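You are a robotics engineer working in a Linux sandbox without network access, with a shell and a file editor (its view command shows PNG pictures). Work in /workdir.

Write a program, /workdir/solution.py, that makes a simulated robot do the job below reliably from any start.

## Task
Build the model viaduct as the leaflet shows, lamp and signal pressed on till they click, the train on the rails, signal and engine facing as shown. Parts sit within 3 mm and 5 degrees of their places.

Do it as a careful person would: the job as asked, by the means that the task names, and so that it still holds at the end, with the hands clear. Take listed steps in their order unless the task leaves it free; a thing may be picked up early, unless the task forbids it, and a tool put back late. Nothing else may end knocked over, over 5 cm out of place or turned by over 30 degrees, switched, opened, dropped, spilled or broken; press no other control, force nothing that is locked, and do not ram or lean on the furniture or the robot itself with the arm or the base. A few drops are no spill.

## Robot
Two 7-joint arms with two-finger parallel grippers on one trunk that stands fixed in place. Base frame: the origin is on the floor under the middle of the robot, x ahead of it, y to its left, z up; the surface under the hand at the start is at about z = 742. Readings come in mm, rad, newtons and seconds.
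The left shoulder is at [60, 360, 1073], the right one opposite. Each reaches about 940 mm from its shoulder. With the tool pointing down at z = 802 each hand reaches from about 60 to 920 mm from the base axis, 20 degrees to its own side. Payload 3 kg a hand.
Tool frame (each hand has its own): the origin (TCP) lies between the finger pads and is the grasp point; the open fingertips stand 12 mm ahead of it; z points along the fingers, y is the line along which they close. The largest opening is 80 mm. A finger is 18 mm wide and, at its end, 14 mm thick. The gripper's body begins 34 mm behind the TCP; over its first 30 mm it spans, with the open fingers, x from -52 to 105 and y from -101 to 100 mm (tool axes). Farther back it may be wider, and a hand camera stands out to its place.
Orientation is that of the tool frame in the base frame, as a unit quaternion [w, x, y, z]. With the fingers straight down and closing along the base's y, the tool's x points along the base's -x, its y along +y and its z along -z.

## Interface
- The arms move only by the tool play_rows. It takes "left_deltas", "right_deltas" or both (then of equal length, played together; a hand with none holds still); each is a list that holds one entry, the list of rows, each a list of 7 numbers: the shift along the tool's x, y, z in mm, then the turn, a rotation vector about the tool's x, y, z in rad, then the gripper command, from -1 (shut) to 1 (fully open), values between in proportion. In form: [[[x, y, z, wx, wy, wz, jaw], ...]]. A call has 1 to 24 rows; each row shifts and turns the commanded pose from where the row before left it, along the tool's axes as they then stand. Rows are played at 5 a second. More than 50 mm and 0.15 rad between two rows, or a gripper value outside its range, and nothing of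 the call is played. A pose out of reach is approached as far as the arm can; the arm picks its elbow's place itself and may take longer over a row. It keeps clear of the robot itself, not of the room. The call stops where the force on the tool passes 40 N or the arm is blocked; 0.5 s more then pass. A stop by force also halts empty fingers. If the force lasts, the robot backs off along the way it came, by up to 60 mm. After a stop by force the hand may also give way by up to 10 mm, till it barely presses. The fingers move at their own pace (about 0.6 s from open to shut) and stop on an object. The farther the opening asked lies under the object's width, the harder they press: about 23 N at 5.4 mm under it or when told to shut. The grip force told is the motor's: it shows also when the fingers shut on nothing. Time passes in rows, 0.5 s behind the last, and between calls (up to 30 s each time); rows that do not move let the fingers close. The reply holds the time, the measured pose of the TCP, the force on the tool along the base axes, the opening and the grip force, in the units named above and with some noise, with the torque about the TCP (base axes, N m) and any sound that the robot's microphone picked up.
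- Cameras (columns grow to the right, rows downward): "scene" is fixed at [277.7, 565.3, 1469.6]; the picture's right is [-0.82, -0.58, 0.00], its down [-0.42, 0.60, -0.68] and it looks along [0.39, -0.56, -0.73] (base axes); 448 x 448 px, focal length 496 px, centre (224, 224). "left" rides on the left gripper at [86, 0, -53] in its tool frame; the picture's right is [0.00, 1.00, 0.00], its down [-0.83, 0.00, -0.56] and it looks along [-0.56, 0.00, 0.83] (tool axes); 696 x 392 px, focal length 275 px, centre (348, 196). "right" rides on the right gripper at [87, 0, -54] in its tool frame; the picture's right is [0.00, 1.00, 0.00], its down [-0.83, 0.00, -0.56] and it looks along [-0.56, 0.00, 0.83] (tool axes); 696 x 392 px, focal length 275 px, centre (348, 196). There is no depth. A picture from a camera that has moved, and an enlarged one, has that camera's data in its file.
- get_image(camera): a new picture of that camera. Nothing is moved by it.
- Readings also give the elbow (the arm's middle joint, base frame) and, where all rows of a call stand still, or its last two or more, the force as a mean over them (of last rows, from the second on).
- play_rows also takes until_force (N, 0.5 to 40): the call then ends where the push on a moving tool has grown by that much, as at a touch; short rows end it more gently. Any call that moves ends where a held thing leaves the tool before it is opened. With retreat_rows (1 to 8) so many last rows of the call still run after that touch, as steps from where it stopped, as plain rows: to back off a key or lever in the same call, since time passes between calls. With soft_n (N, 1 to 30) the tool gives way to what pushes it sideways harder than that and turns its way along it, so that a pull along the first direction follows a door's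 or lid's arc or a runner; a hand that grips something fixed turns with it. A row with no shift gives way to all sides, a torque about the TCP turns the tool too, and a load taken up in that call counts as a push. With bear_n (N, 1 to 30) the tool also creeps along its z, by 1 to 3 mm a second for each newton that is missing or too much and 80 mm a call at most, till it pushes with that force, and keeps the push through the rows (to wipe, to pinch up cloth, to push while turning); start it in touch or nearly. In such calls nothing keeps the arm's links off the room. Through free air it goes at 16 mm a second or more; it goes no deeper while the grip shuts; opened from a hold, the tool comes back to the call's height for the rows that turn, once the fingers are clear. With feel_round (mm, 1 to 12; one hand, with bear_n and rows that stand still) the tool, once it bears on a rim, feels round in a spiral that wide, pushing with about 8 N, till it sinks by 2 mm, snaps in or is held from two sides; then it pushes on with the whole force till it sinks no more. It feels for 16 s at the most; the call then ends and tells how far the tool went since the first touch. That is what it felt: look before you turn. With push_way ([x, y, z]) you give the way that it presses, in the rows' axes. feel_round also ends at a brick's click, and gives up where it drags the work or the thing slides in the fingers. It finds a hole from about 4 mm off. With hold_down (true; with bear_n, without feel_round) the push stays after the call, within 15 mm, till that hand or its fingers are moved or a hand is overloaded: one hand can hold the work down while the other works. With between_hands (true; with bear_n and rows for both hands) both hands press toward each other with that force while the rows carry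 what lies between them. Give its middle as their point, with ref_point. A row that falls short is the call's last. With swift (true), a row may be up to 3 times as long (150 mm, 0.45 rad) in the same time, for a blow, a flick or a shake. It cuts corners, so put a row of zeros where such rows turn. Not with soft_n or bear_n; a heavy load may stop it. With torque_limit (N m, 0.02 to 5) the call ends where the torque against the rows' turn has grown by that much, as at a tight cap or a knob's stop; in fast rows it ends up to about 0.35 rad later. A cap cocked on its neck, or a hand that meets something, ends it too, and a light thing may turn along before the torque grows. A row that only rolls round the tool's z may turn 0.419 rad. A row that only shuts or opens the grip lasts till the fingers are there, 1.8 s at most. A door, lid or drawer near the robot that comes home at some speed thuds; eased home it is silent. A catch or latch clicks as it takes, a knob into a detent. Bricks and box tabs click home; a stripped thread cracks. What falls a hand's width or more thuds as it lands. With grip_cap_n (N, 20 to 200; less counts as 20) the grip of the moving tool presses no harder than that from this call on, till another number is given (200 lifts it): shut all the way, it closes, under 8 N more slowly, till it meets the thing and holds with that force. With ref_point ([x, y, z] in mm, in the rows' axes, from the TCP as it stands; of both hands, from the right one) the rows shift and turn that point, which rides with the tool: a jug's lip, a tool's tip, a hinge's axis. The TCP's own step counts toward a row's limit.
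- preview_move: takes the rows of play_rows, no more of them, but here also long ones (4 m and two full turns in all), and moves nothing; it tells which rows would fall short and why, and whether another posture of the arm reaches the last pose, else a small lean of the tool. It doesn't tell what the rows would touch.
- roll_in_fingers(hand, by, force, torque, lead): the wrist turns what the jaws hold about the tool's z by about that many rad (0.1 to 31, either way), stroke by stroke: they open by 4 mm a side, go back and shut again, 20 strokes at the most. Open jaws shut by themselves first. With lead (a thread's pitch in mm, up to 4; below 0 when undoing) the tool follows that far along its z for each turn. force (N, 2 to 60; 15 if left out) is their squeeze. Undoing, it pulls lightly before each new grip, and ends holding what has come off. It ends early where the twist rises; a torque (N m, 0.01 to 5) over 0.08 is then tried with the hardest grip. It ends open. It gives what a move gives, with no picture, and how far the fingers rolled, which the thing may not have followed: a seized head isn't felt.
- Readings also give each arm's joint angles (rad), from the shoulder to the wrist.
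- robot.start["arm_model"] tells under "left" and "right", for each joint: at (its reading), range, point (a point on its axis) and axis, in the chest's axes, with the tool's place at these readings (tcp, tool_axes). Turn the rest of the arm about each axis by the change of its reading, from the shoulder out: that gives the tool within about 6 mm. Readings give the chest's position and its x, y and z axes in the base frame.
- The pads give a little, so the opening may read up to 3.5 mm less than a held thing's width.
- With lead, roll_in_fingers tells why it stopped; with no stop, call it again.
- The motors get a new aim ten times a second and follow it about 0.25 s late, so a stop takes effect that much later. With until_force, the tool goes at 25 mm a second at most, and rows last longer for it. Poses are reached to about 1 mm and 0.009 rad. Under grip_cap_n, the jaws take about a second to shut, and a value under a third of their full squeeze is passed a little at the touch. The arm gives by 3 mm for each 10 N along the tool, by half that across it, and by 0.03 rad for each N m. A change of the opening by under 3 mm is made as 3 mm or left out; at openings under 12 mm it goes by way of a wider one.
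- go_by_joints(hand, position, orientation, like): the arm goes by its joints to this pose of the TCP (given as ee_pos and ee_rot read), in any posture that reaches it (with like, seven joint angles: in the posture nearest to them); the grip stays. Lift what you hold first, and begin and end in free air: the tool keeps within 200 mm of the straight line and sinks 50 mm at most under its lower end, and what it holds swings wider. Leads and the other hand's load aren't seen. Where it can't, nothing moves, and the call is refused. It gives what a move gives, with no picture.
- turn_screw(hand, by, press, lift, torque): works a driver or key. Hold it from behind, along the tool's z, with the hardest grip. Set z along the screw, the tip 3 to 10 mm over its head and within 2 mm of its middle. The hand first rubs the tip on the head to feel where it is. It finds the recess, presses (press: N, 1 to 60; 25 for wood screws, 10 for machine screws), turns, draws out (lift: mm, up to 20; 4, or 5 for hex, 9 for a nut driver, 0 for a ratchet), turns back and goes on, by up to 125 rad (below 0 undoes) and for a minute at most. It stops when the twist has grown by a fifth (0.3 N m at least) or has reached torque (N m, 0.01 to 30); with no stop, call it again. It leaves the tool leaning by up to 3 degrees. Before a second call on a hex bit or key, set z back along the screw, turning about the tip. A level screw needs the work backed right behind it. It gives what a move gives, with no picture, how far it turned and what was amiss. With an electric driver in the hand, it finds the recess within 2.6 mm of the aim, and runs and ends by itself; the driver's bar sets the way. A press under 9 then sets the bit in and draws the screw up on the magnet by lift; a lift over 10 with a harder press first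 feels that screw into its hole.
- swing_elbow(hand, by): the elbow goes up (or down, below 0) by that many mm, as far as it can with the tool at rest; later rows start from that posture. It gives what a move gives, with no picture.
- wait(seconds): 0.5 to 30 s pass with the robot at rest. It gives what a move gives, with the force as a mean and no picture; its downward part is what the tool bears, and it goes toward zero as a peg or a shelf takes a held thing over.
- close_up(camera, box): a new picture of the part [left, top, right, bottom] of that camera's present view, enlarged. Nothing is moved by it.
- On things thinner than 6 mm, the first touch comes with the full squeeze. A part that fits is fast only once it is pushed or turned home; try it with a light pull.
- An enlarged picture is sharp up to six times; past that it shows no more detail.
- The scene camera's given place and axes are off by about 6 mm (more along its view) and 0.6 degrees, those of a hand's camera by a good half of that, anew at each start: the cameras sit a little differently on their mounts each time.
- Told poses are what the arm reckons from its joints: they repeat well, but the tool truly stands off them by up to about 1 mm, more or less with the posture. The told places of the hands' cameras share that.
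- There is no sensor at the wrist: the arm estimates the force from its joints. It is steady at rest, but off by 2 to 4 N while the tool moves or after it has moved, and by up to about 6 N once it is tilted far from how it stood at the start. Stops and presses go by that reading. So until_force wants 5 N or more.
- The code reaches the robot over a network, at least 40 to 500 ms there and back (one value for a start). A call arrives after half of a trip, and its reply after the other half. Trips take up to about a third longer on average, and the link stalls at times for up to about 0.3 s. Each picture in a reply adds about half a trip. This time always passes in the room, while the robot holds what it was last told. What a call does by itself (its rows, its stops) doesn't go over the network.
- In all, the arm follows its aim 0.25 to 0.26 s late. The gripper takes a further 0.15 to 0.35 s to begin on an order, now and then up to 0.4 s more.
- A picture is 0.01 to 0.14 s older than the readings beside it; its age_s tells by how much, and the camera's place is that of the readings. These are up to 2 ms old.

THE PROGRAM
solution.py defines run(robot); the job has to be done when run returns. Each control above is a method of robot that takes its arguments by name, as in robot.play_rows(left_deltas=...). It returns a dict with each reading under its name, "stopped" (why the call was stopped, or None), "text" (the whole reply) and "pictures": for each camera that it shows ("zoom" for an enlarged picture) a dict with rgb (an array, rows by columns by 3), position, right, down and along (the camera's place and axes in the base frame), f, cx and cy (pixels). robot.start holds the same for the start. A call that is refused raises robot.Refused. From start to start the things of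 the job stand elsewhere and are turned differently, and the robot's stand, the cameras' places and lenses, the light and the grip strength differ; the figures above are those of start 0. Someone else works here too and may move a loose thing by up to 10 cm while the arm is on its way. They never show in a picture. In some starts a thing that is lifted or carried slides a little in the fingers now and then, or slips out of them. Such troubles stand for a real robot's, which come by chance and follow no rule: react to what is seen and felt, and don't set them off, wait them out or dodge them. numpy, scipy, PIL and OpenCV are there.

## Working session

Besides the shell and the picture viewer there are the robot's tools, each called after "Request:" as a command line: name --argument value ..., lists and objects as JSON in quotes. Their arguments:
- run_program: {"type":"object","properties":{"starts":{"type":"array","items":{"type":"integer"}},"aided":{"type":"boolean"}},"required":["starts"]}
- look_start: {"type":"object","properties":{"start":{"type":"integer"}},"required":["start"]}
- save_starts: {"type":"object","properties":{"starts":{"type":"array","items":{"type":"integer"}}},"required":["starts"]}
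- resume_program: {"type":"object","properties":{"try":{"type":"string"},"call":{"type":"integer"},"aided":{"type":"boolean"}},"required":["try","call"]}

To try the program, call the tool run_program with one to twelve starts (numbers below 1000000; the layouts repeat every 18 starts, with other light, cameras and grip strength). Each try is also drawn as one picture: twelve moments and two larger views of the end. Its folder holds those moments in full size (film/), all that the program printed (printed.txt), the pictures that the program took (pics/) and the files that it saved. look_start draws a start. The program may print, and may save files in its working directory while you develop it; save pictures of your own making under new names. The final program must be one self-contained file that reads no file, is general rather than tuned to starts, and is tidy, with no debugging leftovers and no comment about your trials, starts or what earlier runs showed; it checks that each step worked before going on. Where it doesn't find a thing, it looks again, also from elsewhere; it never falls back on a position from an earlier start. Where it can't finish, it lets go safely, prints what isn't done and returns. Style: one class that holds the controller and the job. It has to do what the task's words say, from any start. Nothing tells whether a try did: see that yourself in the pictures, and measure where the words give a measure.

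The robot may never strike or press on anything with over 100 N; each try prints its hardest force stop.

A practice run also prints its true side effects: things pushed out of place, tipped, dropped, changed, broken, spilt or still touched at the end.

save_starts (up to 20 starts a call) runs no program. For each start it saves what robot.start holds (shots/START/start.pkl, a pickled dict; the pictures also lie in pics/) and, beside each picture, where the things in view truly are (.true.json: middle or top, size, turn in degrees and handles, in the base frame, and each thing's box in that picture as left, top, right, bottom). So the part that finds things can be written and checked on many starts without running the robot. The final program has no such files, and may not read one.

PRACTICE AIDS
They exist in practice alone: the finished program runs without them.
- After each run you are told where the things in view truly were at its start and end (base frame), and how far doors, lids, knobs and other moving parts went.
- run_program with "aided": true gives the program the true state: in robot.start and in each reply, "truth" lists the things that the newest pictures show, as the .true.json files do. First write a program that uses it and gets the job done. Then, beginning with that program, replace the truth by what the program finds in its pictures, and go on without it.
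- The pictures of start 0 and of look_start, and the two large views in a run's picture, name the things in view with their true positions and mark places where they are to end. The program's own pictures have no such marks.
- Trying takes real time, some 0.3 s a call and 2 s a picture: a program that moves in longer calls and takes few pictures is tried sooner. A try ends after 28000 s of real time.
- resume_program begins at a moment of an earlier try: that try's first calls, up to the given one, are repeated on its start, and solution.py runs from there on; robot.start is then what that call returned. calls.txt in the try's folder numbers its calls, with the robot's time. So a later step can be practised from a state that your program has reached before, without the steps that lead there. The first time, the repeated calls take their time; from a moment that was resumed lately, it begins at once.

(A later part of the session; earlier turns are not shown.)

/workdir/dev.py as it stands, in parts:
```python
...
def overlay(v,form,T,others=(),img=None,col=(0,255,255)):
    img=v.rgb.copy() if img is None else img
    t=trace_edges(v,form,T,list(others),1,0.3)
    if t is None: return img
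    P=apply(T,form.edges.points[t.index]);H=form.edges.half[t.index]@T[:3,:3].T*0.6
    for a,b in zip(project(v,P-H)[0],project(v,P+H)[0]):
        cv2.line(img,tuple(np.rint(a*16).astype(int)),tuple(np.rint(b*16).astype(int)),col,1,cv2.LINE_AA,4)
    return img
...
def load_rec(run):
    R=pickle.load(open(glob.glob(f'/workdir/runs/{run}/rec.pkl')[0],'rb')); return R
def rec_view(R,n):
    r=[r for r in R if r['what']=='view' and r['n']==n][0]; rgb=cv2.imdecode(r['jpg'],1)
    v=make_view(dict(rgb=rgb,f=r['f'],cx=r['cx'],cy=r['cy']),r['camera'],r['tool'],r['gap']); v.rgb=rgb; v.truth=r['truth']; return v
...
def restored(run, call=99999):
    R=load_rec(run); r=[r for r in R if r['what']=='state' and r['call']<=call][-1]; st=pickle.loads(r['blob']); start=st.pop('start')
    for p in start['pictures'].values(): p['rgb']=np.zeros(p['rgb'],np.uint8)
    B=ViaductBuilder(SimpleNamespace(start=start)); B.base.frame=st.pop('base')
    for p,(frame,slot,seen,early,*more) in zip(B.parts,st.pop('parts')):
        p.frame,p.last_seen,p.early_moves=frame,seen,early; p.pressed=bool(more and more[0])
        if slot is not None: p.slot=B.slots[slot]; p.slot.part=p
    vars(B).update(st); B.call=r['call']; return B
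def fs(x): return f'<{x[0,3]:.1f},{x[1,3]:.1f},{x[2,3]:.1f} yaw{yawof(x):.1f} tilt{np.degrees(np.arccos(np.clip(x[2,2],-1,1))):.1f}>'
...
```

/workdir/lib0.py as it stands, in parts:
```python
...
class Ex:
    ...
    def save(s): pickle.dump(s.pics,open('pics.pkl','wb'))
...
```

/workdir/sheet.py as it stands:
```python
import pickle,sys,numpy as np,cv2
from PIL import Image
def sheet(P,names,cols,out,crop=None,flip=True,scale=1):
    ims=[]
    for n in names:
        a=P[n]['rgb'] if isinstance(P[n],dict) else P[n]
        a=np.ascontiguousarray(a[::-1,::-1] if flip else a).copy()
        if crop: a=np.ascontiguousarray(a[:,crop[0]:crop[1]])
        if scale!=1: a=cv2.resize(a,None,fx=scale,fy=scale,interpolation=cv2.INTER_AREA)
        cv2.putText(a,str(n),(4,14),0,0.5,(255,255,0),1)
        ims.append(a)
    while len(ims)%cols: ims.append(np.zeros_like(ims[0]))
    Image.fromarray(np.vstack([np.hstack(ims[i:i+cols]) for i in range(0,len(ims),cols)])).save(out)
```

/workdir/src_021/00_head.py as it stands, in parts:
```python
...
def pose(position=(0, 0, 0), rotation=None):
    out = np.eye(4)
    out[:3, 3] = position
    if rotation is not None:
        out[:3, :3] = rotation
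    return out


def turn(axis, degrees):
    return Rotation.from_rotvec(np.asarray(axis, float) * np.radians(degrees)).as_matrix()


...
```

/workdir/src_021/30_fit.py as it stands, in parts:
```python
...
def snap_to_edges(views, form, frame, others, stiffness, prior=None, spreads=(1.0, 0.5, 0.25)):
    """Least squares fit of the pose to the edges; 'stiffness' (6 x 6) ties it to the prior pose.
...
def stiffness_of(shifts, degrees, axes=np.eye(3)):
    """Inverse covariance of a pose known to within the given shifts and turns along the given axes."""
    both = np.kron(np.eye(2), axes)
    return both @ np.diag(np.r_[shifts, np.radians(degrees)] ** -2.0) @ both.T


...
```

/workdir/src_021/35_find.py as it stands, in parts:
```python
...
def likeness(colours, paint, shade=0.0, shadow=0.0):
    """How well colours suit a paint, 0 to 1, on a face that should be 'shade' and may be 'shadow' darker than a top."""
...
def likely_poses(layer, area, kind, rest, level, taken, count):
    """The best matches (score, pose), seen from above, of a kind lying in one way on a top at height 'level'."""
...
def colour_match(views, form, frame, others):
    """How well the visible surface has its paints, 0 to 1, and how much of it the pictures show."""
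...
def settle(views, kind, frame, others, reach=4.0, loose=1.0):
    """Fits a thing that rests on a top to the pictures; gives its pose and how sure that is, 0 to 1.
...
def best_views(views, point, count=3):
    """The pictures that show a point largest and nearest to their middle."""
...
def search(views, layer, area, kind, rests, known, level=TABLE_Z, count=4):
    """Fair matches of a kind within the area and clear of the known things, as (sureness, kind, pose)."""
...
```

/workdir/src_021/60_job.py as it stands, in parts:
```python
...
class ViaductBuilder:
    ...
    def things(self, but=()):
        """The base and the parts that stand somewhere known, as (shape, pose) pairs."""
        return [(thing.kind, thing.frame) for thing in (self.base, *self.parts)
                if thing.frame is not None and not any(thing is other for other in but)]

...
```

```bash
cd /workdir && cat dev.py; cat zf.py vw.py; cat src/debug.py 2>/dev/null || cat debug.py; head -c 2500 runs/021_start40/printed.txt; ls runs/021_start40 | head -20
```

```text
import pickle,sys,json,time,glob,os
for f in sorted(glob.glob('/workdir/src/*.py')): exec(compile(open(f).read(),f,'exec'))
from PIL import Image
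from sheet import sheet
np.set_printoptions(legacy='1.25',suppress=True,precision=2,linewidth=170)
def mkview(p,fix=np.eye(4)):
    R=np.array([p['right'],p['down'],p['along']]).T; U,_,V=np.linalg.svd(R)
    return SimpleNamespace(camera=pose(p['position'],U@V)@fix,f=p['f'],centre=np.array([p['cx'],p['cy']])-.5,rgb=p['rgb'],
        image=np.log(p['rgb'].astype(np.float32)+25),blockers=[])
def overlay(v,form,T,others=(),img=None,col=(0,255,255)):
    img=v.rgb.copy() if img is None else img
    t=trace_edges(v,form,T,list(others),1,0.3)
    if t is None: return img
    P=apply(T,form.edges.points[t.index]);H=form.edges.half[t.index]@T[:3,:3].T*0.6
    for a,b in zip(project(v,P-H)[0],project(v,P+H)[0]):
        cv2.line(img,tuple(np.rint(a*16).astype(int)),tuple(np.rint(b*16).astype(int)),col,1,cv2.LINE_AA,4)
    return img
NAMES={'scenic river base':'base','tall brick abutment':'abutment','brick pier':'pier','long brick parapet':'parapet','brick arch':'arch','viaduct deck':'deck','railway track':'track','model steam engine':'engine','model coal wagon':'wagon','model lineside hut':'hut','model lamp post':'lamp','model railway signal':'signal'}
def things_of(tr): return tr['things'] if isinstance(tr,dict) else tr
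MOUNT=pose((86,0,-53),np.array([[0,1,0],[-.8273,0,-.5617],[-.5617,0,.8273]]).T)
def realview(p,M=np.eye(4),gap=80):
    cam=told_camera(p); v=make_view(p,cam@M,cam@inverse(MOUNT),gap); v.rgb=p['rgb']; return v
def note(*a,**k): pass
note_state=note_play=note_view=note_fit=note_world=note_plan=note
def load_rec(run):
    R=pickle.load(open(glob.glob(f'/workdir/runs/{run}/rec.pkl')[0],'rb')); return R
def rec_view(R,n):
    r=[r for r in R if r['what']=='view' and r['n']==n][0]; rgb=cv2.imdecode(r['jpg'],1)
    v=make_view(dict(rgb=rgb,f=r['f'],cx=r['cx'],cy=r['cy']),r['camera'],r['tool'],r['gap']); v.rgb=rgb; v.truth=r['truth']; return v
def yawof(T): return np.degrees(np.arctan2(T[1,0],T[0,0]))
def restored(run, call=99999):
    R=load_rec(run); r=[r for r in R if r['what']=='state' and r['call']<=call][-1]; st=pickle.loads(r['blob']); start=st.pop('start')
    for p in start['pictures'].values(): p['rgb']=np.zeros(p['rgb'],np.uint8)
    B=ViaductBuilder(SimpleNamespace(start=start)); B.base.frame=st.pop('base')
    for p,(frame,slot,seen,early,*more) in zip(B.parts,st.pop('parts')):
        p.frame,p.last_seen,p.early_moves=frame,seen,early; p.pressed=bool(more and more[0])
        if slot is not None: p.slot=B.slots[slot]; p.slot.part=p
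    vars(B).update(st); B.call=r['call']; return B
def fs(x): return f'<{x[0,3]:.1f},{x[1,3]:.1f},{x[2,3]:.1f} yaw{yawof(x):.1f} tilt{np.degrees(np.arccos(np.clip(x[2,2],-1,1))):.1f}>'
def why(B,part,n=5,maxlean=70):
    kind=part.kind; gs=grasps_of(kind,part.frame); out=[]
    clouds={'fix':B.fixtures,'own':apply(part.frame,kind.skin)}
    for i,(k,T) in enumerate(B.things([part])):
        if np.linalg.norm(T[:3,3]-part.frame[:3,3])<300: clouds[k.name+str(i)]=apply(T,k.skin)
    for g in gs:
        t=part.frame@g.frame; lean=np.degrees(np.arccos(-t[2,2]))
        if lean>maxlean or abs(t[2,1])>.2: continue
        room=[solve_arm(a,[t])[1][0] for a in B.arms.values()]
        res={n:hand_gaps(t,g.opening,c) for n,c in clouds.items()}
        out.append((min(min(r[0],r[1]-2.7) for r in res.values()),f"w{g.width} lean{lean:.0f} yaw{yawof(t):.0f} room{np.array(room)} low{height_over_table(fingers(g.opening),t):.1f} "+str({n:np.array(r) for n,r in res.items() if r[0]<.5 or r[1]<3})))
    print(kind.name,fs(part.frame),len(gs),B.mat)
    for o in sorted(out,key=lambda o:-o[0])[:n]: print('   ',o[1])
def topview(B,name='v/top.png',extra=()):
    s=1.3; img=np.full((int(760*s),int(1000*s),3),235,np.uint8)
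    px=lambda P:np.rint(np.c_[(500-P[:,1])*s,(1050-P[:,0])*s]).astype(np.int32)
    n,r,f,l=B.mat; cv2.fillConvexPoly(img,px(np.array([[n,r],[f,r],[f,l],[n,l]])),(170,170,170))
    for p in px(B.fixtures[::3]): cv2.circle(img,tuple(p),1,(0,0,255),-1)
    for k,T in [*B.things(),*extra]:
        for so in k.solids: cv2.polylines(img,[cv2.convexHull(px(apply(T,so.points)))],True,(0,0,0),1)
        cv2.putText(img,getattr(k,'name','')[:4],tuple(px(T[None,:3,3])[0]+8),0,.4,(200,0,0),1)
    Image.fromarray(img).save(name)
RUNOF={**{s:f'015_start{s}' for s in (2,3,4,5)},**{s:f'017_start{s}' for s in (0,1,7,8,10,13)},**{s:f'018_start{s}' for s in (6,9,11,12,14,15,16,17)}}
def surveyed(s):
    R=load_rec(RUNOF[s]); return restored(RUNOF[s],[r for r in R if r['what']=='state'][0]['call'])
def world(s):
    B=surveyed(s); *fr,B.fixtures,B.mat=pickle.load(open(f'/workdir/v/world{s}.pkl','rb'))
    for p,f in zip(B.parts,fr): p.frame=f
    return B
from dev import *
# zf.py run:n[:p|:r] ...  overlay of the fitted (or :p prior) pose; run may be a start number of the newest run
K=make_kit(); ims={}; RR={}
for a in sys.argv[1:]:
    run,n=a.split(':')[:2]; n=int(n); run=sorted(glob.glob(f'runs/*_start{run}'))[-1][5:] if run.isdigit() else run
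    R=RR.setdefault(run,None) or load_rec(run); RR[run]=R; v=rec_view(R,n); r=[r for r in R if r.get('n')==n and r['what']!='view' and r['name']!='asm'][0]
    k=K[r['name']]; T=r['prior'] if ':p' in a else r['frame']
    px=project(v,apply(T,k.corners))[0].clip(0,(696,392)); lo,hi=px.min(0)-15,px.max(0)+15; s=440/(hi-lo).max(); c=(lo+hi)/2
    M=np.array([[s,0,220-s*c[0]],[0,s,220-s*c[1]]]); img=cv2.warpAffine(v.rgb,M,(440,440),flags=cv2.INTER_CUBIC)
    img=(255*(img/255)**.7).astype(np.uint8)
    t=trace_edges(v,k,T,[],1,.3); P=apply(T,k.edges.points[t.index]);H=k.edges.half[t.index]@T[:3,:3].T*.5
    if ':r' not in a:
      for p,q in zip(project(v,P-H)[0]@M[:,:2].T+M[:,2],project(v,P+H)[0]@M[:,:2].T+M[:,2]): cv2.line(img,tuple(np.rint(p*16).astype(int)),tuple(np.rint(q*16).astype(int)),(0,255,255),1,cv2.LINE_AA,4)
    ims[a]=img
sheet(ims,list(ims),min(3,len(ims)),'v/fit.png')
from dev import *
# vw.py run:n ... raw pictures
ims={}; RR={}
for a in sys.argv[1:]:
    run,n=a.split(':')[:2]; run=sorted(glob.glob(f'runs/*_start{run}'))[-1][5:] if run.isdigit() else run
    R=RR.get(run) or load_rec(run); RR[run]=R; ims[a]=(255*(rec_view(R,int(n)).rgb/255)**.8).astype(np.uint8)
sheet(ims,list(ims),min(2,len(ims)),'v/fit.png')
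# ---- dev only
import pickle, time, traceback, resource
_SELF = [None]
_LOG = open('log.txt', 'w', buffering=1); _REC = []; _T0 = time.time(); _N = [0, 0]
np.set_printoptions(legacy='1.25', suppress=True, precision=1, linewidth=200)
def _f(x):
    if isinstance(x, np.ndarray) and x.shape == (4, 4):
        return f'<{x[0,3]:.1f},{x[1,3]:.1f},{x[2,3]:.1f} yaw{np.degrees(np.arctan2(x[1,0],x[0,0])):.1f} tilt{np.degrees(np.arccos(np.clip(x[2,2],-1,1))):.1f}>'
    if isinstance(x, (float, np.floating)): return f'{x:.2f}'
    return str(x)
def note(*a): print(f'[{time.time()-_T0:.0f}s c{_N[1]}]', *map(_f, a), file=_LOG)
def note_play(self, hand, rows, options):
    r = self.reading; t = self.tool(hand); extra = [l for l in r['text'].split('\n') if l.strip() and 'joints allow' not in l and not l.startswith(('left_', 'right_', 'time', 'chest', 'truth')) and 'stops so far' not in l]
    note(' play', hand[0], len(rows), options or '', f"t={r['time']:.0f}", t[:3, 3], 'err', t[:3, 3] - self.aim[hand][:3, 3], angle_between(t, self.aim[hand]), 'F', r[hand + '_force'], 'gap', self.gap(hand), 'el', int(r[hand + '_elbow'][2]), (r['stopped'] or '')[:70], ' | '.join(l for l in extra if l not in (r['stopped'] or ''))[:300])
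def note_view(self, hand, view, picture, gap):
    view.number = _N[0]; _N[0] += 1; _SELF[0] = self
    _REC.append(dict(what='view', n=view.number, call=_N[1], hand=hand, jpg=cv2.imencode('.png', picture['rgb'])[1], f=view.f, cx=picture['cx'], cy=picture['cy'], camera=view.camera, raw=np.allclose(self.mount_error[hand], np.eye(4)), tool=view.tool, gap=gap, truth=_TRUTH[0]))
def note_fit(what, view, form, frame, sure, prior):
    name = getattr(form, 'name', 'asm'); d = apply(frame, form.centre) - apply(prior, form.centre)
    note(what, f'v{view.number}', name, float(sure), frame, 'd', d, np.degrees(rotation_between(prior, frame)))
    _REC.append(dict(what=what, n=view.number, name=name, members=[(m.name, p) for m, p in form.members], frame=frame, prior=prior, sure=sure, blockers=[(b.name, p) for b, p in view.blockers[1:]]))
def note_world(self):
    note('world', self.mat, [p.kind.name for p in self.parts if p.frame is None])
    _REC.append(dict(what='world', mat=self.mat, fixtures=self.fixtures, base=self.base.frame, parts=[(p.kind.name, p.frame) for p in self.parts]))
def note_plan(p):
    t = p.part.frame @ p.grasp.frame; e = p.end @ p.grasp.frame
    lean = lambda t: round(float(np.degrees(np.arccos(np.clip(-t[2, 2], -1, 1)))))
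    note('PLAN', p.part.kind.name, p.hand, 'cost', p.cost, 'w', p.grasp.width, 'lean', lean(t), lean(e), 'from', p.part.frame, 'to', 'slot' if p.twin is not None else p.end)
def note_state(self):
    start = {k: v for k, v in self.robot.start.items() if k not in ('pictures', 'truth')}
    start['pictures'] = {c: {**p, 'rgb': p['rgb'].shape} for c, p in self.robot.start['pictures'].items()}
    st = {k: getattr(self, k) for k in ('aim', 'opening', 'mount', 'mount_error', 'parked', 'mat', 'fixtures')}
    st.update(start=start, base=self.base.frame, parts=[(p.frame, p.slot and p.slot.number, p.last_seen, p.early_moves, p.pressed) for p in self.parts], reading={k: v for k, v in self.reading.items() if k not in ('pictures', 'truth')})
    _REC.append(dict(what='state', call=_N[1], blob=pickle.dumps(st))); note('state', resource.getrusage(resource.RUSAGE_SELF).ru_maxrss // 1024)
def _restore(robot):
    import base64, zlib
    st = pickle.loads(zlib.decompress(base64.b64decode(_STATE[1]))); _N[1] = _STATE[0]
    robot.start = st.pop('start')
    for p in robot.start['pictures'].values(): p['rgb'] = np.zeros(p['rgb'], np.uint8)
    self = ViaductBuilder(robot); self.base.frame = st.pop('base')
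    for p, (frame, slot, seen, early, *more) in zip(self.parts, st.pop('parts')):
        p.frame, p.last_seen, p.early_moves = frame, seen, early; p.pressed = bool(more and more[0])
        if slot is not None: p.slot = self.slots[slot]; p.slot.part = p
    vars(self).update(st); self.survey = lambda: None
    self.run()
_STATE = None
_TRUTH = [None]
class _Robot:
    def __init__(s, r): s._r = r; s.start = r.start; s.Refused = r.Refused
    def __getattr__(s, name):
        def call(**k):
            _N[1] += 1; out = getattr(s._r, name)(**k); _TRUTH[0] = out.get('truth'); return out
        return call
_run = run
def run(robot):
    try: (_restore if _STATE else _run)(_Robot(robot))
    except Exception:
        note(traceback.format_exc()); print('CRASH', traceback.format_exc()[-300:])
    finally:
        for r in _REC:
            if r.get('raw'): r['camera'] = r['camera'] @ _SELF[0].mount_error[r['hand']]
        note('rss', resource.getrusage(resource.RUSAGE_SELF).ru_maxrss // 1024, 'cpu', time.process_time())
        pickle.dump(_REC, open('rec.pkl', 'wb'))
solution.py:1333: UserWarning: Optimal rotation is not uniquely or poorly defined for the given sets of vectors.
  rotation = Rotation.align_vectors([turn(X, -half) @ Z, turn(X, half) @ Z], wrists)[0].as_matrix()
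Gave up: there is no way to take the track to its place. Not built in: track, parapet, parapet, lamp, signal, wagon, engine.
calls.txt
film
film.png
log.txt
pics
printed.txt
rec.pkl
solution.py
```

View /workdir/runs/021_start40/film.png

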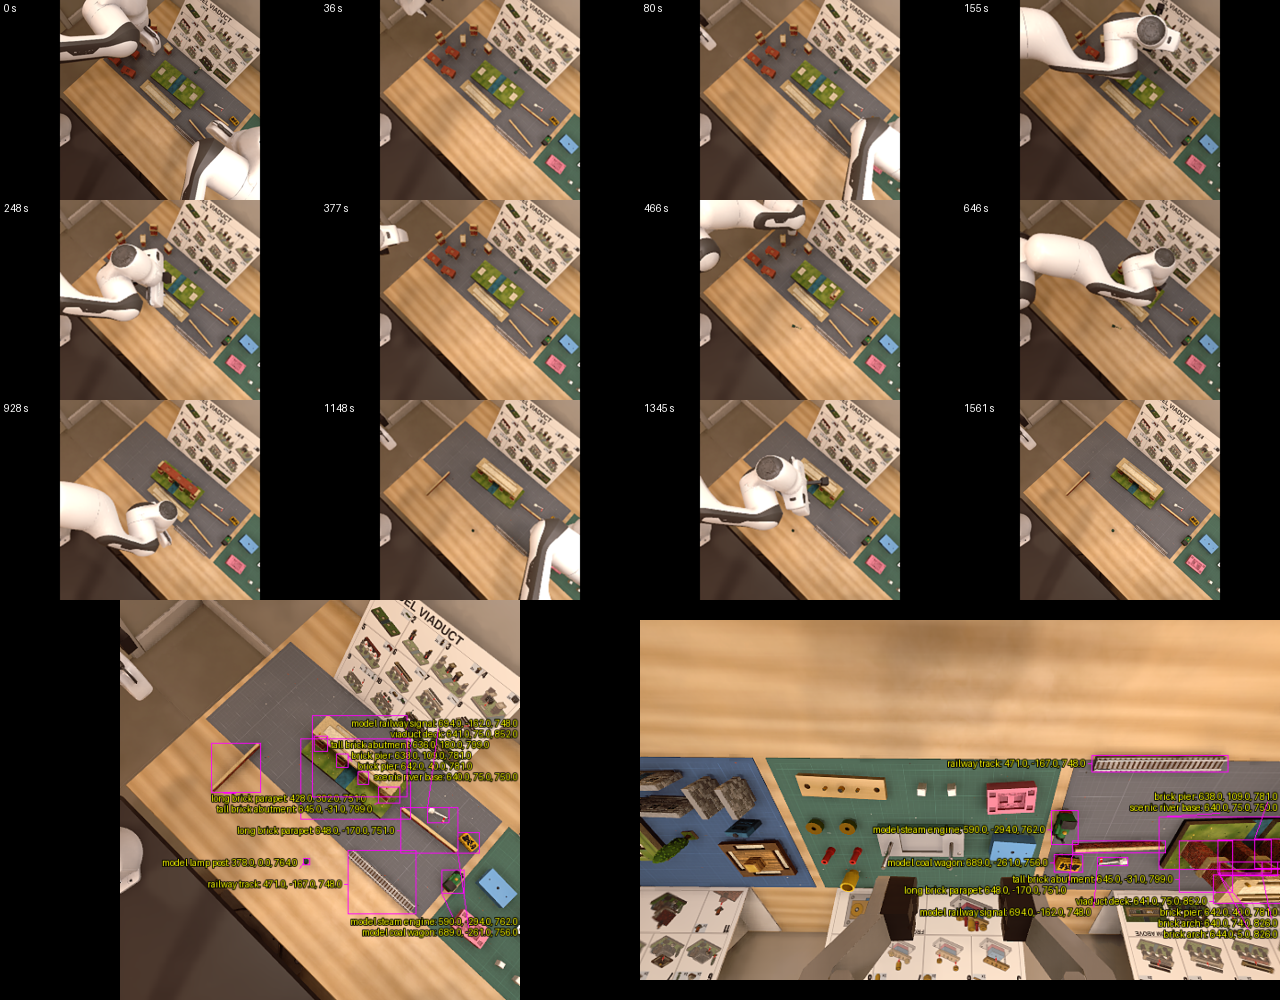

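```bash
cd /workdir && export OMP_NUM_THREADS=1 OPENBLAS_NUM_THREADS=1 && cat > d27.py <<'EOF'
from dev import *
R=load_rec('021_start40'); B=restored('021_start40',49+1)
st=[r for r in R if r['what']=='state'][0]; B=restored('021_start40',st['call'])
vs=[r for r in R if r['what']=='view' and r['call']<=st['call']]
print([(r['n'],r['hand'][0],int(r['f'])) for r in vs], B.mat)
views=[rec_view(R,r['n']) for r in vs[1:]]
above=[v for v,r in zip(views,vs[1:]) if r['f']>460]
k=B.kit['track']; area=B.mat+(-110,-50,50,50); layer=cache(partial(plan_layer,above,area))
for rest in k.rests:
    print(fs(rest),[(round(float(s),3),fs(T)) for s,T in likely_poses(layer,area,k,rest,TABLE_Z,B.things(),5)])
for s,_,T in search(views,layer,area,k,k.rests[:1],B.things(),count=3): print(s,fs(T))
best=None
for yaw in range(80,101,2):
    T=pose((471,-167,742),turn(Z,yaw)); near=best_views(views,T[:3,3]); T2,s=settle(near,k,T,B.things())
    if best is None or s>best[0]: best=s,T2
T=best[1]; print('truth fit',best[0],fs(T))
for v in best_views(views,T[:3,3],5):
    own,sup,_=snap_to_edges([v],k,T,B.things(),stiffness_of((1,1,.5),(.5,.5,1)),spreads=(.8,.4)); print(sup,colour_match([v],k,own,B.things()))
ims={str(i):overlay(v,k,T) if i==3 else v.rgb for i,v in enumerate(best_views(views,T[:3,3],3)+best_views(views,T[:3,3],1))}
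sheet(ims,list(ims),2,'v/fit.png')
EOF
python d27.py; cat src/30_fit.py | sed -n 1,167p | grep -n "def " 
```

```text
3:def project(view, points):
10:def in_picture(view, pixels, margin=0):
15:def lookup(image, pixels):
21:def unblocked(view, points, bodies):
35:def trace_edges(view, form, frame, others, reach, width):
72:def trace_all(views, form, frame, others, reach, width):
77:def nearest_steps(trace, expected, spread):
90:def slide_to_edges(views, form, frame, others, moves, reach):
105:def share_found(form, traces, found):
114:def snap_to_edges(views, form, frame, others, stiffness, prior=None, spreads=(1.0, 0.5, 0.25)):
143:def stiffness_of(shifts, degrees, axes=np.eye(3)):
149:def sureness_of(support, colour, showing=1.0):
154:def fit_in_hand(view, kind, frame, others, reach):Traceback (most recent call last):
  File "/workdir/d27.py", line 2, in <module>
    R=load_rec('021_start40'); B=restored('021_start40',49+1)
                                 ~~~~~~~~^^^^^^^^^^^^^^^^^^^^
  File "/workdir/dev.py", line 32, in restored
    R=load_rec(run); r=[r for r in R if r['what']=='state' and r['call']<=call][-1]; st=pickle.loads(r['blob']); start=st.pop('start')
                       ~~~~~~~~~~~~~~~~~~~~~~~~~~~~~~~~~~~~~~~~~~~~~~~~~~~~~~~~^^^^
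IndexError: list index out of range
```

View /workdir/v/fit.png

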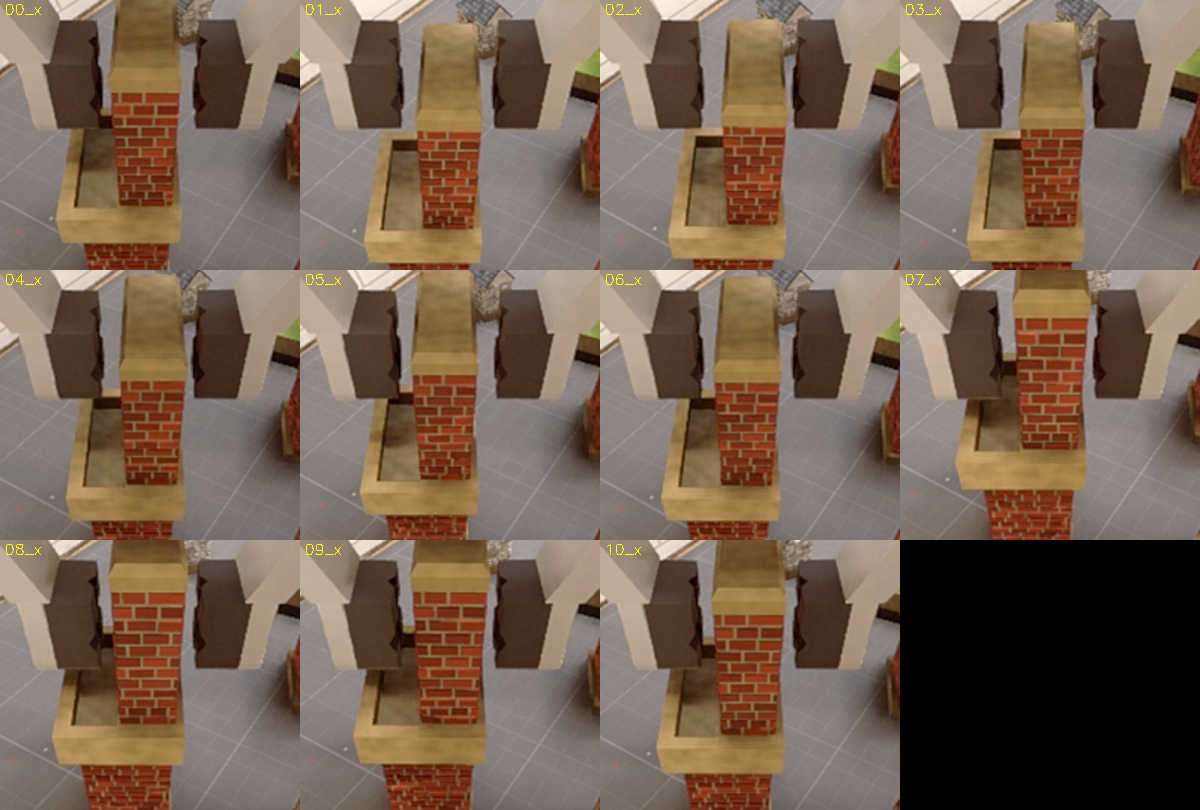

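```bash
cd /workdir && export OMP_NUM_THREADS=1 OPENBLAS_NUM_THREADS=1 && sed -i "s/; B=restored('021_start40',49+1)//; s/r\['call'\]<=st\['call'\]\]/r['call']<=49]/" d27.py && python d27.py; sed -n 20,167p src/30_fit.py
```

```text
[(0, 'l', 274), (1, 'l', 439), (2, 'l', 439), (3, 'l', 439), (4, 'l', 439), (5, 'l', 466), (6, 'l', 466), (7, 'l', 466), (8, 'l', 466), (9, 'l', 466), (10, 'l', 466), (11, 'r', 439), (12, 'r', 439), (13, 'r', 439), (14, 'r', 439), (15, 'r', 466), (16, 'r', 466), (17, 'r', 466), (18, 'r', 466), (19, 'r', 466), (20, 'r', 466)] [ 469. -295.  799.  465.]
<-0.0,-0.0,-0.0 yaw0.0 tilt0.0> [(0.314, '<479.0,63.0,742.0 yaw90.0 tilt0.0>'), (0.31, '<479.0,99.0,742.0 yaw90.0 tilt0.0>'), (0.31, '<479.0,89.0,742.0 yaw90.0 tilt0.0>'), (0.277, '<479.0,37.0,742.0 yaw90.0 tilt0.0>'), (0.232, '<563.0,83.0,742.0 yaw-90.0 tilt0.0>')]
<-0.0,-5.8,12.1 yaw0.0 tilt90.0> [(0.405, '<804.8,165.0,754.1 yaw90.0 tilt90.0>'), (0.381, '<804.8,199.0,754.1 yaw90.0 tilt90.0>'), (0.364, '<804.8,109.0,754.1 yaw90.0 tilt90.0>'), (0.361, '<804.8,59.0,754.1 yaw90.0 tilt90.0>'), (0.361, '<804.8,97.0,754.1 yaw90.0 tilt90.0>')]
<-0.0,-0.0,11.5 yaw180.0 tilt180.0> [(0.587, '<479.0,99.0,753.5 yaw-90.0 tilt180.0>'), (0.428, '<565.0,83.0,753.5 yaw91.6 tilt180.0>'), (0.428, '<565.0,71.0,753.5 yaw91.6 tilt180.0>'), (0.408, '<565.0,101.0,753.5 yaw91.6 tilt180.0>'), (0.385, '<479.0,317.0,753.5 yaw-90.0 tilt180.0>')]
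0.10211449584931634 <475.9,329.5,741.9 yaw90.0 tilt0.1>
0.23046450452759765 <488.5,-167.7,742.0 yaw-89.3 tilt0.1>
truth fit 0.6602932579132526 <470.1,-167.8,742.0 yaw90.7 tilt0.3>
0.957308727313276 (0.4890288666711384, 1.0)
0.9926829934430408 (0.5787310485494412, 0.7847826086956522)
0.9642832127674497 (0.45133276903071695, 1.0)
0.8898619871346247 (0.770625865339437, 0.7384615384615385)
0.9570175039915099 (0.8406978269056122, 0.5347826086956522)

def unblocked(view, points, bodies):
    """Which points the view sees past the given (shape, pose) pairs and past the hand's own parts."""
    eye = view.camera[:3, 3]
    free = np.ones(len(points), bool)
    rays = unit(points - eye)
    for form, frame in [*bodies, *view.blockers]:
        middle = apply(frame, form.centre) - eye
        near = free & (np.linalg.norm(np.cross(rays, middle), axis=1) < form.radius)
        if near.any():
            back = inverse(frame)
            free[near] = ~hidden(form.planes, apply(back, points[near]), apply(back, eye))
    return free


def trace_edges(view, form, frame, others, reach, width):
    """Looks across each visible edge piece, 'reach' mm to both sides, for colour steps 'width' mm wide.

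    Gives per piece its step strength at evenly spaced offsets, and how a move of the shape shifts it.
    """
    edges = form.edges
    points = apply(frame, edges.points)
    half = edges.half @ frame[:3, :3].T
    ray = unit(points - view.camera[:3, 3])
    facing = np.einsum('nkj,nj->nk', edges.normals, ray @ frame[:3, :3]) < 0
    weight = np.where(facing.all(1), edges.crisp, facing.any(1))
    across = np.cross(half, ray)
    weight = weight * np.minimum(np.linalg.norm(across, axis=1), 2.0)
    pixels, depth = project(view, points)
    keep = np.flatnonzero((weight > 0.1) & in_picture(view, pixels, 4) & (depth > 20))
    keep = keep[unblocked(view, points[keep], [*((member, frame @ place) for member, place in form.members), *others])]
    if len(keep) == 0:
        return None
    points, half, across, pixels = points[keep], half[keep], unit(across[keep]), pixels[keep]
    pixel_size = np.median(depth[keep]) / view.f
    step = max(0.7 * pixel_size, width / 3)
    wide = max(2, round(width / step))
    count = max(4, round(reach / step))
    offsets = np.arange(-count - wide, count + wide + 1) * step
    along = (project(view, points + half)[0] - pixels)[:, None, None]
    sideways = (project(view, points + across)[0] - pixels)[:, None, None]
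    grid = pixels[:, None, None] + offsets[:, None, None] * sideways + np.linspace(-1, 1, 7)[:, None] * along
    profile = lookup(view.image, grid).mean(2)
    kernel = np.sin(np.linspace(-np.pi, np.pi, 2 * wide + 3))[1:-1]
    change = ndimage.correlate1d(profile, kernel / kernel.clip(0).sum(), axis=1)[:, wide:-wide]
    brighter = change.mean(2, keepdims=True)
    strength = np.sqrt(brighter[..., 0] ** 2 + 3 * ((change - brighter) ** 2).sum(2))
    lever = points - apply(frame, form.centre)
    return SimpleNamespace(strength=strength, offsets=offsets[wide:-wide], step=step, weight=weight[keep],
                           jacobian=np.hstack([across, np.cross(lever, across)]), index=keep, pixels=pixels)


def trace_all(views, form, frame, others, reach, width):
    traces = [trace_edges(view, form, frame, others, reach, width) for view in views]
    return [trace for trace in traces if trace is not None]


def nearest_steps(trace, expected, spread):
    """Per edge piece the offset of the best colour step near the expected one, and how far to trust it."""
    s = trace.strength
    peak = (s[:, 1:-1] >= s[:, :-2]) & (s[:, 1:-1] > s[:, 2:])
    bend = np.minimum(s[:, :-2] - 2 * s[:, 1:-1] + s[:, 2:], -1e-6)
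    where = trace.offsets[1:-1] + trace.step * (0.5 * (s[:, :-2] - s[:, 2:]) / bend).clip(-0.5, 0.5)
    clear = s[:, 1:-1] ** 2 / (s[:, 1:-1] ** 2 + 0.07 ** 2)
    nearness = 1 / (1 + ((where - expected[:, None]) / spread) ** 2) ** 2
    best = (peak * clear * nearness * s[:, 1:-1] ** 0.3).argmax(1)
    rows = np.arange(len(s))
    return where[rows, best], (peak * clear * nearness)[rows, best]


def slide_to_edges(views, form, frame, others, moves, reach):
    """Tries all combinations of the moves (twists at their largest) and keeps the one that suits the edges best."""
    traces = trace_all(views, form, frame, others, 1.6 * reach, max(0.6, reach / 5))
    if not traces:
        return frame
    twists = np.array(list(product(np.linspace(-1, 1, 15), repeat=len(moves)))) @ moves
    score = 0
    for trace in traces:
        clear = trace.strength / (trace.strength + 0.12)
        clear -= clear.mean(1, keepdims=True)
        column = np.rint((twists @ trace.jacobian.T - trace.offsets[0]) / trace.step).astype(int)
        score = score + clear[np.arange(len(clear)), column.clip(0, clear.shape[1] - 1)] @ trace.weight
    return twisted(frame, twists[np.argmax(score)], apply(frame, form.centre))


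def share_found(form, traces, found):
    """The share of the edges that were found; those of each direction count, so that a few long lines won't do."""
    weight = np.concatenate([trace.weight for trace in traces])
    direction = np.abs(form.edges.half[np.concatenate([trace.index for trace in traces])]).argmax(1)
    amount = np.bincount(direction, weight)
    share = (np.bincount(direction, weight * found) + 2 * np.average(found, weights=weight)) / (amount + 2)
    return np.exp(np.average(np.log(share + 0.01), weights=amount ** 0.35))


def snap_to_edges(views, form, frame, others, stiffness, prior=None, spreads=(1.0, 0.5, 0.25)):
    """Least squares fit of the pose to the edges; 'stiffness' (6 x 6) ties it to the prior pose.

    Gives the pose, the share of the edges that were found, and the information matrix of the fit.
    """
    prior = frame if prior is None else prior
    support, information = 0.0, np.zeros((6, 6))
    for spread in spreads:
        traces = trace_all(views, form, frame, others, 3 * spread, 0.6 * spread)
        if not traces:
            break
        centre = apply(frame, form.centre)
        drift = np.r_[centre - apply(prior, form.centre), rotation_between(prior, frame)]
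        twist = np.zeros(6)
        for _ in range(5):
            information, pull, found = np.zeros((6, 6)), np.zeros(6), []
            for trace in traces:
                noise = max(spread, 1.2 * trace.step)
                where, trust = nearest_steps(trace, trace.jacobian @ twist, noise)
                weighted = trace.jacobian.T * (trust * trace.weight) / (4 * noise ** 2)
                information += weighted @ trace.jacobian
                pull += weighted @ where
                found.append(np.minimum(1, 2.5 * trust))
            twist = np.linalg.solve(information + stiffness, pull - stiffness @ drift)
        frame = twisted(frame, twist, centre)
        support = share_found(form, traces, np.concatenate(found))
    return frame, support, information


def stiffness_of(shifts, degrees, axes=np.eye(3)):
    """Inverse covariance of a pose known to within the given shifts and turns along the given axes."""
    both = np.kron(np.eye(2), axes)
    return both @ np.diag(np.r_[shifts, np.radians(degrees)] ** -2.0) @ both.T


def sureness_of(support, colour, showing=1.0):
    """How sure a fit is, 0 to 1, from the share of its edges that were found, its colours, and how much of it shows."""
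    return support ** 2 * colour ** 0.5 * min(1.0, 0.4 + showing)


def fit_in_hand(view, kind, frame, others, reach):
    """Fits a part that may have slid or swung between the pads by 'reach' mm; gives its pose and how sure that is."""
    axes = view.tool[:3, :3]
    if reach:
        swing = min(reach / kind.radius, 0.3) * axes[:, 1]
        lever = apply(frame, kind.centre) - view.tool[:3, 3]
        moves = np.array([np.r_[reach * axes[:, 0], 0, 0, 0], np.r_[reach * axes[:, 2], 0, 0, 0], np.r_[np.cross(swing, lever), swing]])
        frame = slide_to_edges([view], kind, frame, others, moves, reach)
    stiffness = stiffness_of((3, 1, 3) if reach else (1.5, 1, 0.4), (1, 4, 1), axes)
    if kind.name in POSTS:
        spin = np.r_[0, 0, 0, frame[:3, 2]]
        stiffness = np.linalg.inv(np.linalg.inv(stiffness) + np.radians(3) ** 2 * np.outer(spin, spin))
    frame, support, _ = snap_to_edges([view], kind, frame, others, stiffness)
    return frame, sureness_of(support, *colour_match([view], kind, frame, others))
```

```bash
cd /workdir && export OMP_NUM_THREADS=1 OPENBLAS_NUM_THREADS=1 && cat >> d27.py <<'EOF'
allp=likely_poses(layer,area,k,k.rests[0],TABLE_Z,B.things(),60)
print([(i,round(float(s),3),fs(T)) for i,(s,T) in enumerate(allp) if abs(T[1,3]+167)<60])
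c,e,n=layer(752)
im=np.dstack([likeness(c,'ballast'),likeness(c,'steel'),likeness(c,'mat')]); im2=np.dstack([e[...,0].clip(0),(-e[...,0]).clip(0),np.abs(e[...,1])])
img=np.vstack([im,im2])[:, :]; img=cv2.resize((255*img).astype(np.uint8),None,fx=2,fy=2,interpolation=cv2.INTER_NEAREST)
Image.fromarray(img).save('v/fit2.png')
EOF
python d27.py | tail -1
```

```text
[(7, 0.223, '<471.0,-169.0,742.0 yaw-90.0 tilt0.0>'), (10, 0.194, '<471.0,-193.0,742.0 yaw-90.0 tilt0.0>'), (15, 0.187, '<513.0,-191.0,742.0 yaw83.5 tilt0.0>'), (18, 0.186, '<471.0,-145.0,742.0 yaw-90.0 tilt0.0>'), (20, 0.184, '<491.0,-169.0,742.0 yaw-90.0 tilt0.0>'), (21, 0.182, '<471.0,-129.0,742.0 yaw-90.0 tilt0.0>'), (28, 0.175, '<491.0,-189.0,742.0 yaw-90.0 tilt0.0>'), (58, 0.147, '<785.0,-169.0,742.0 yaw90.0 tilt0.0>'), (59, 0.146, '<787.0,-191.0,742.0 yaw90.0 tilt0.0>')]
```

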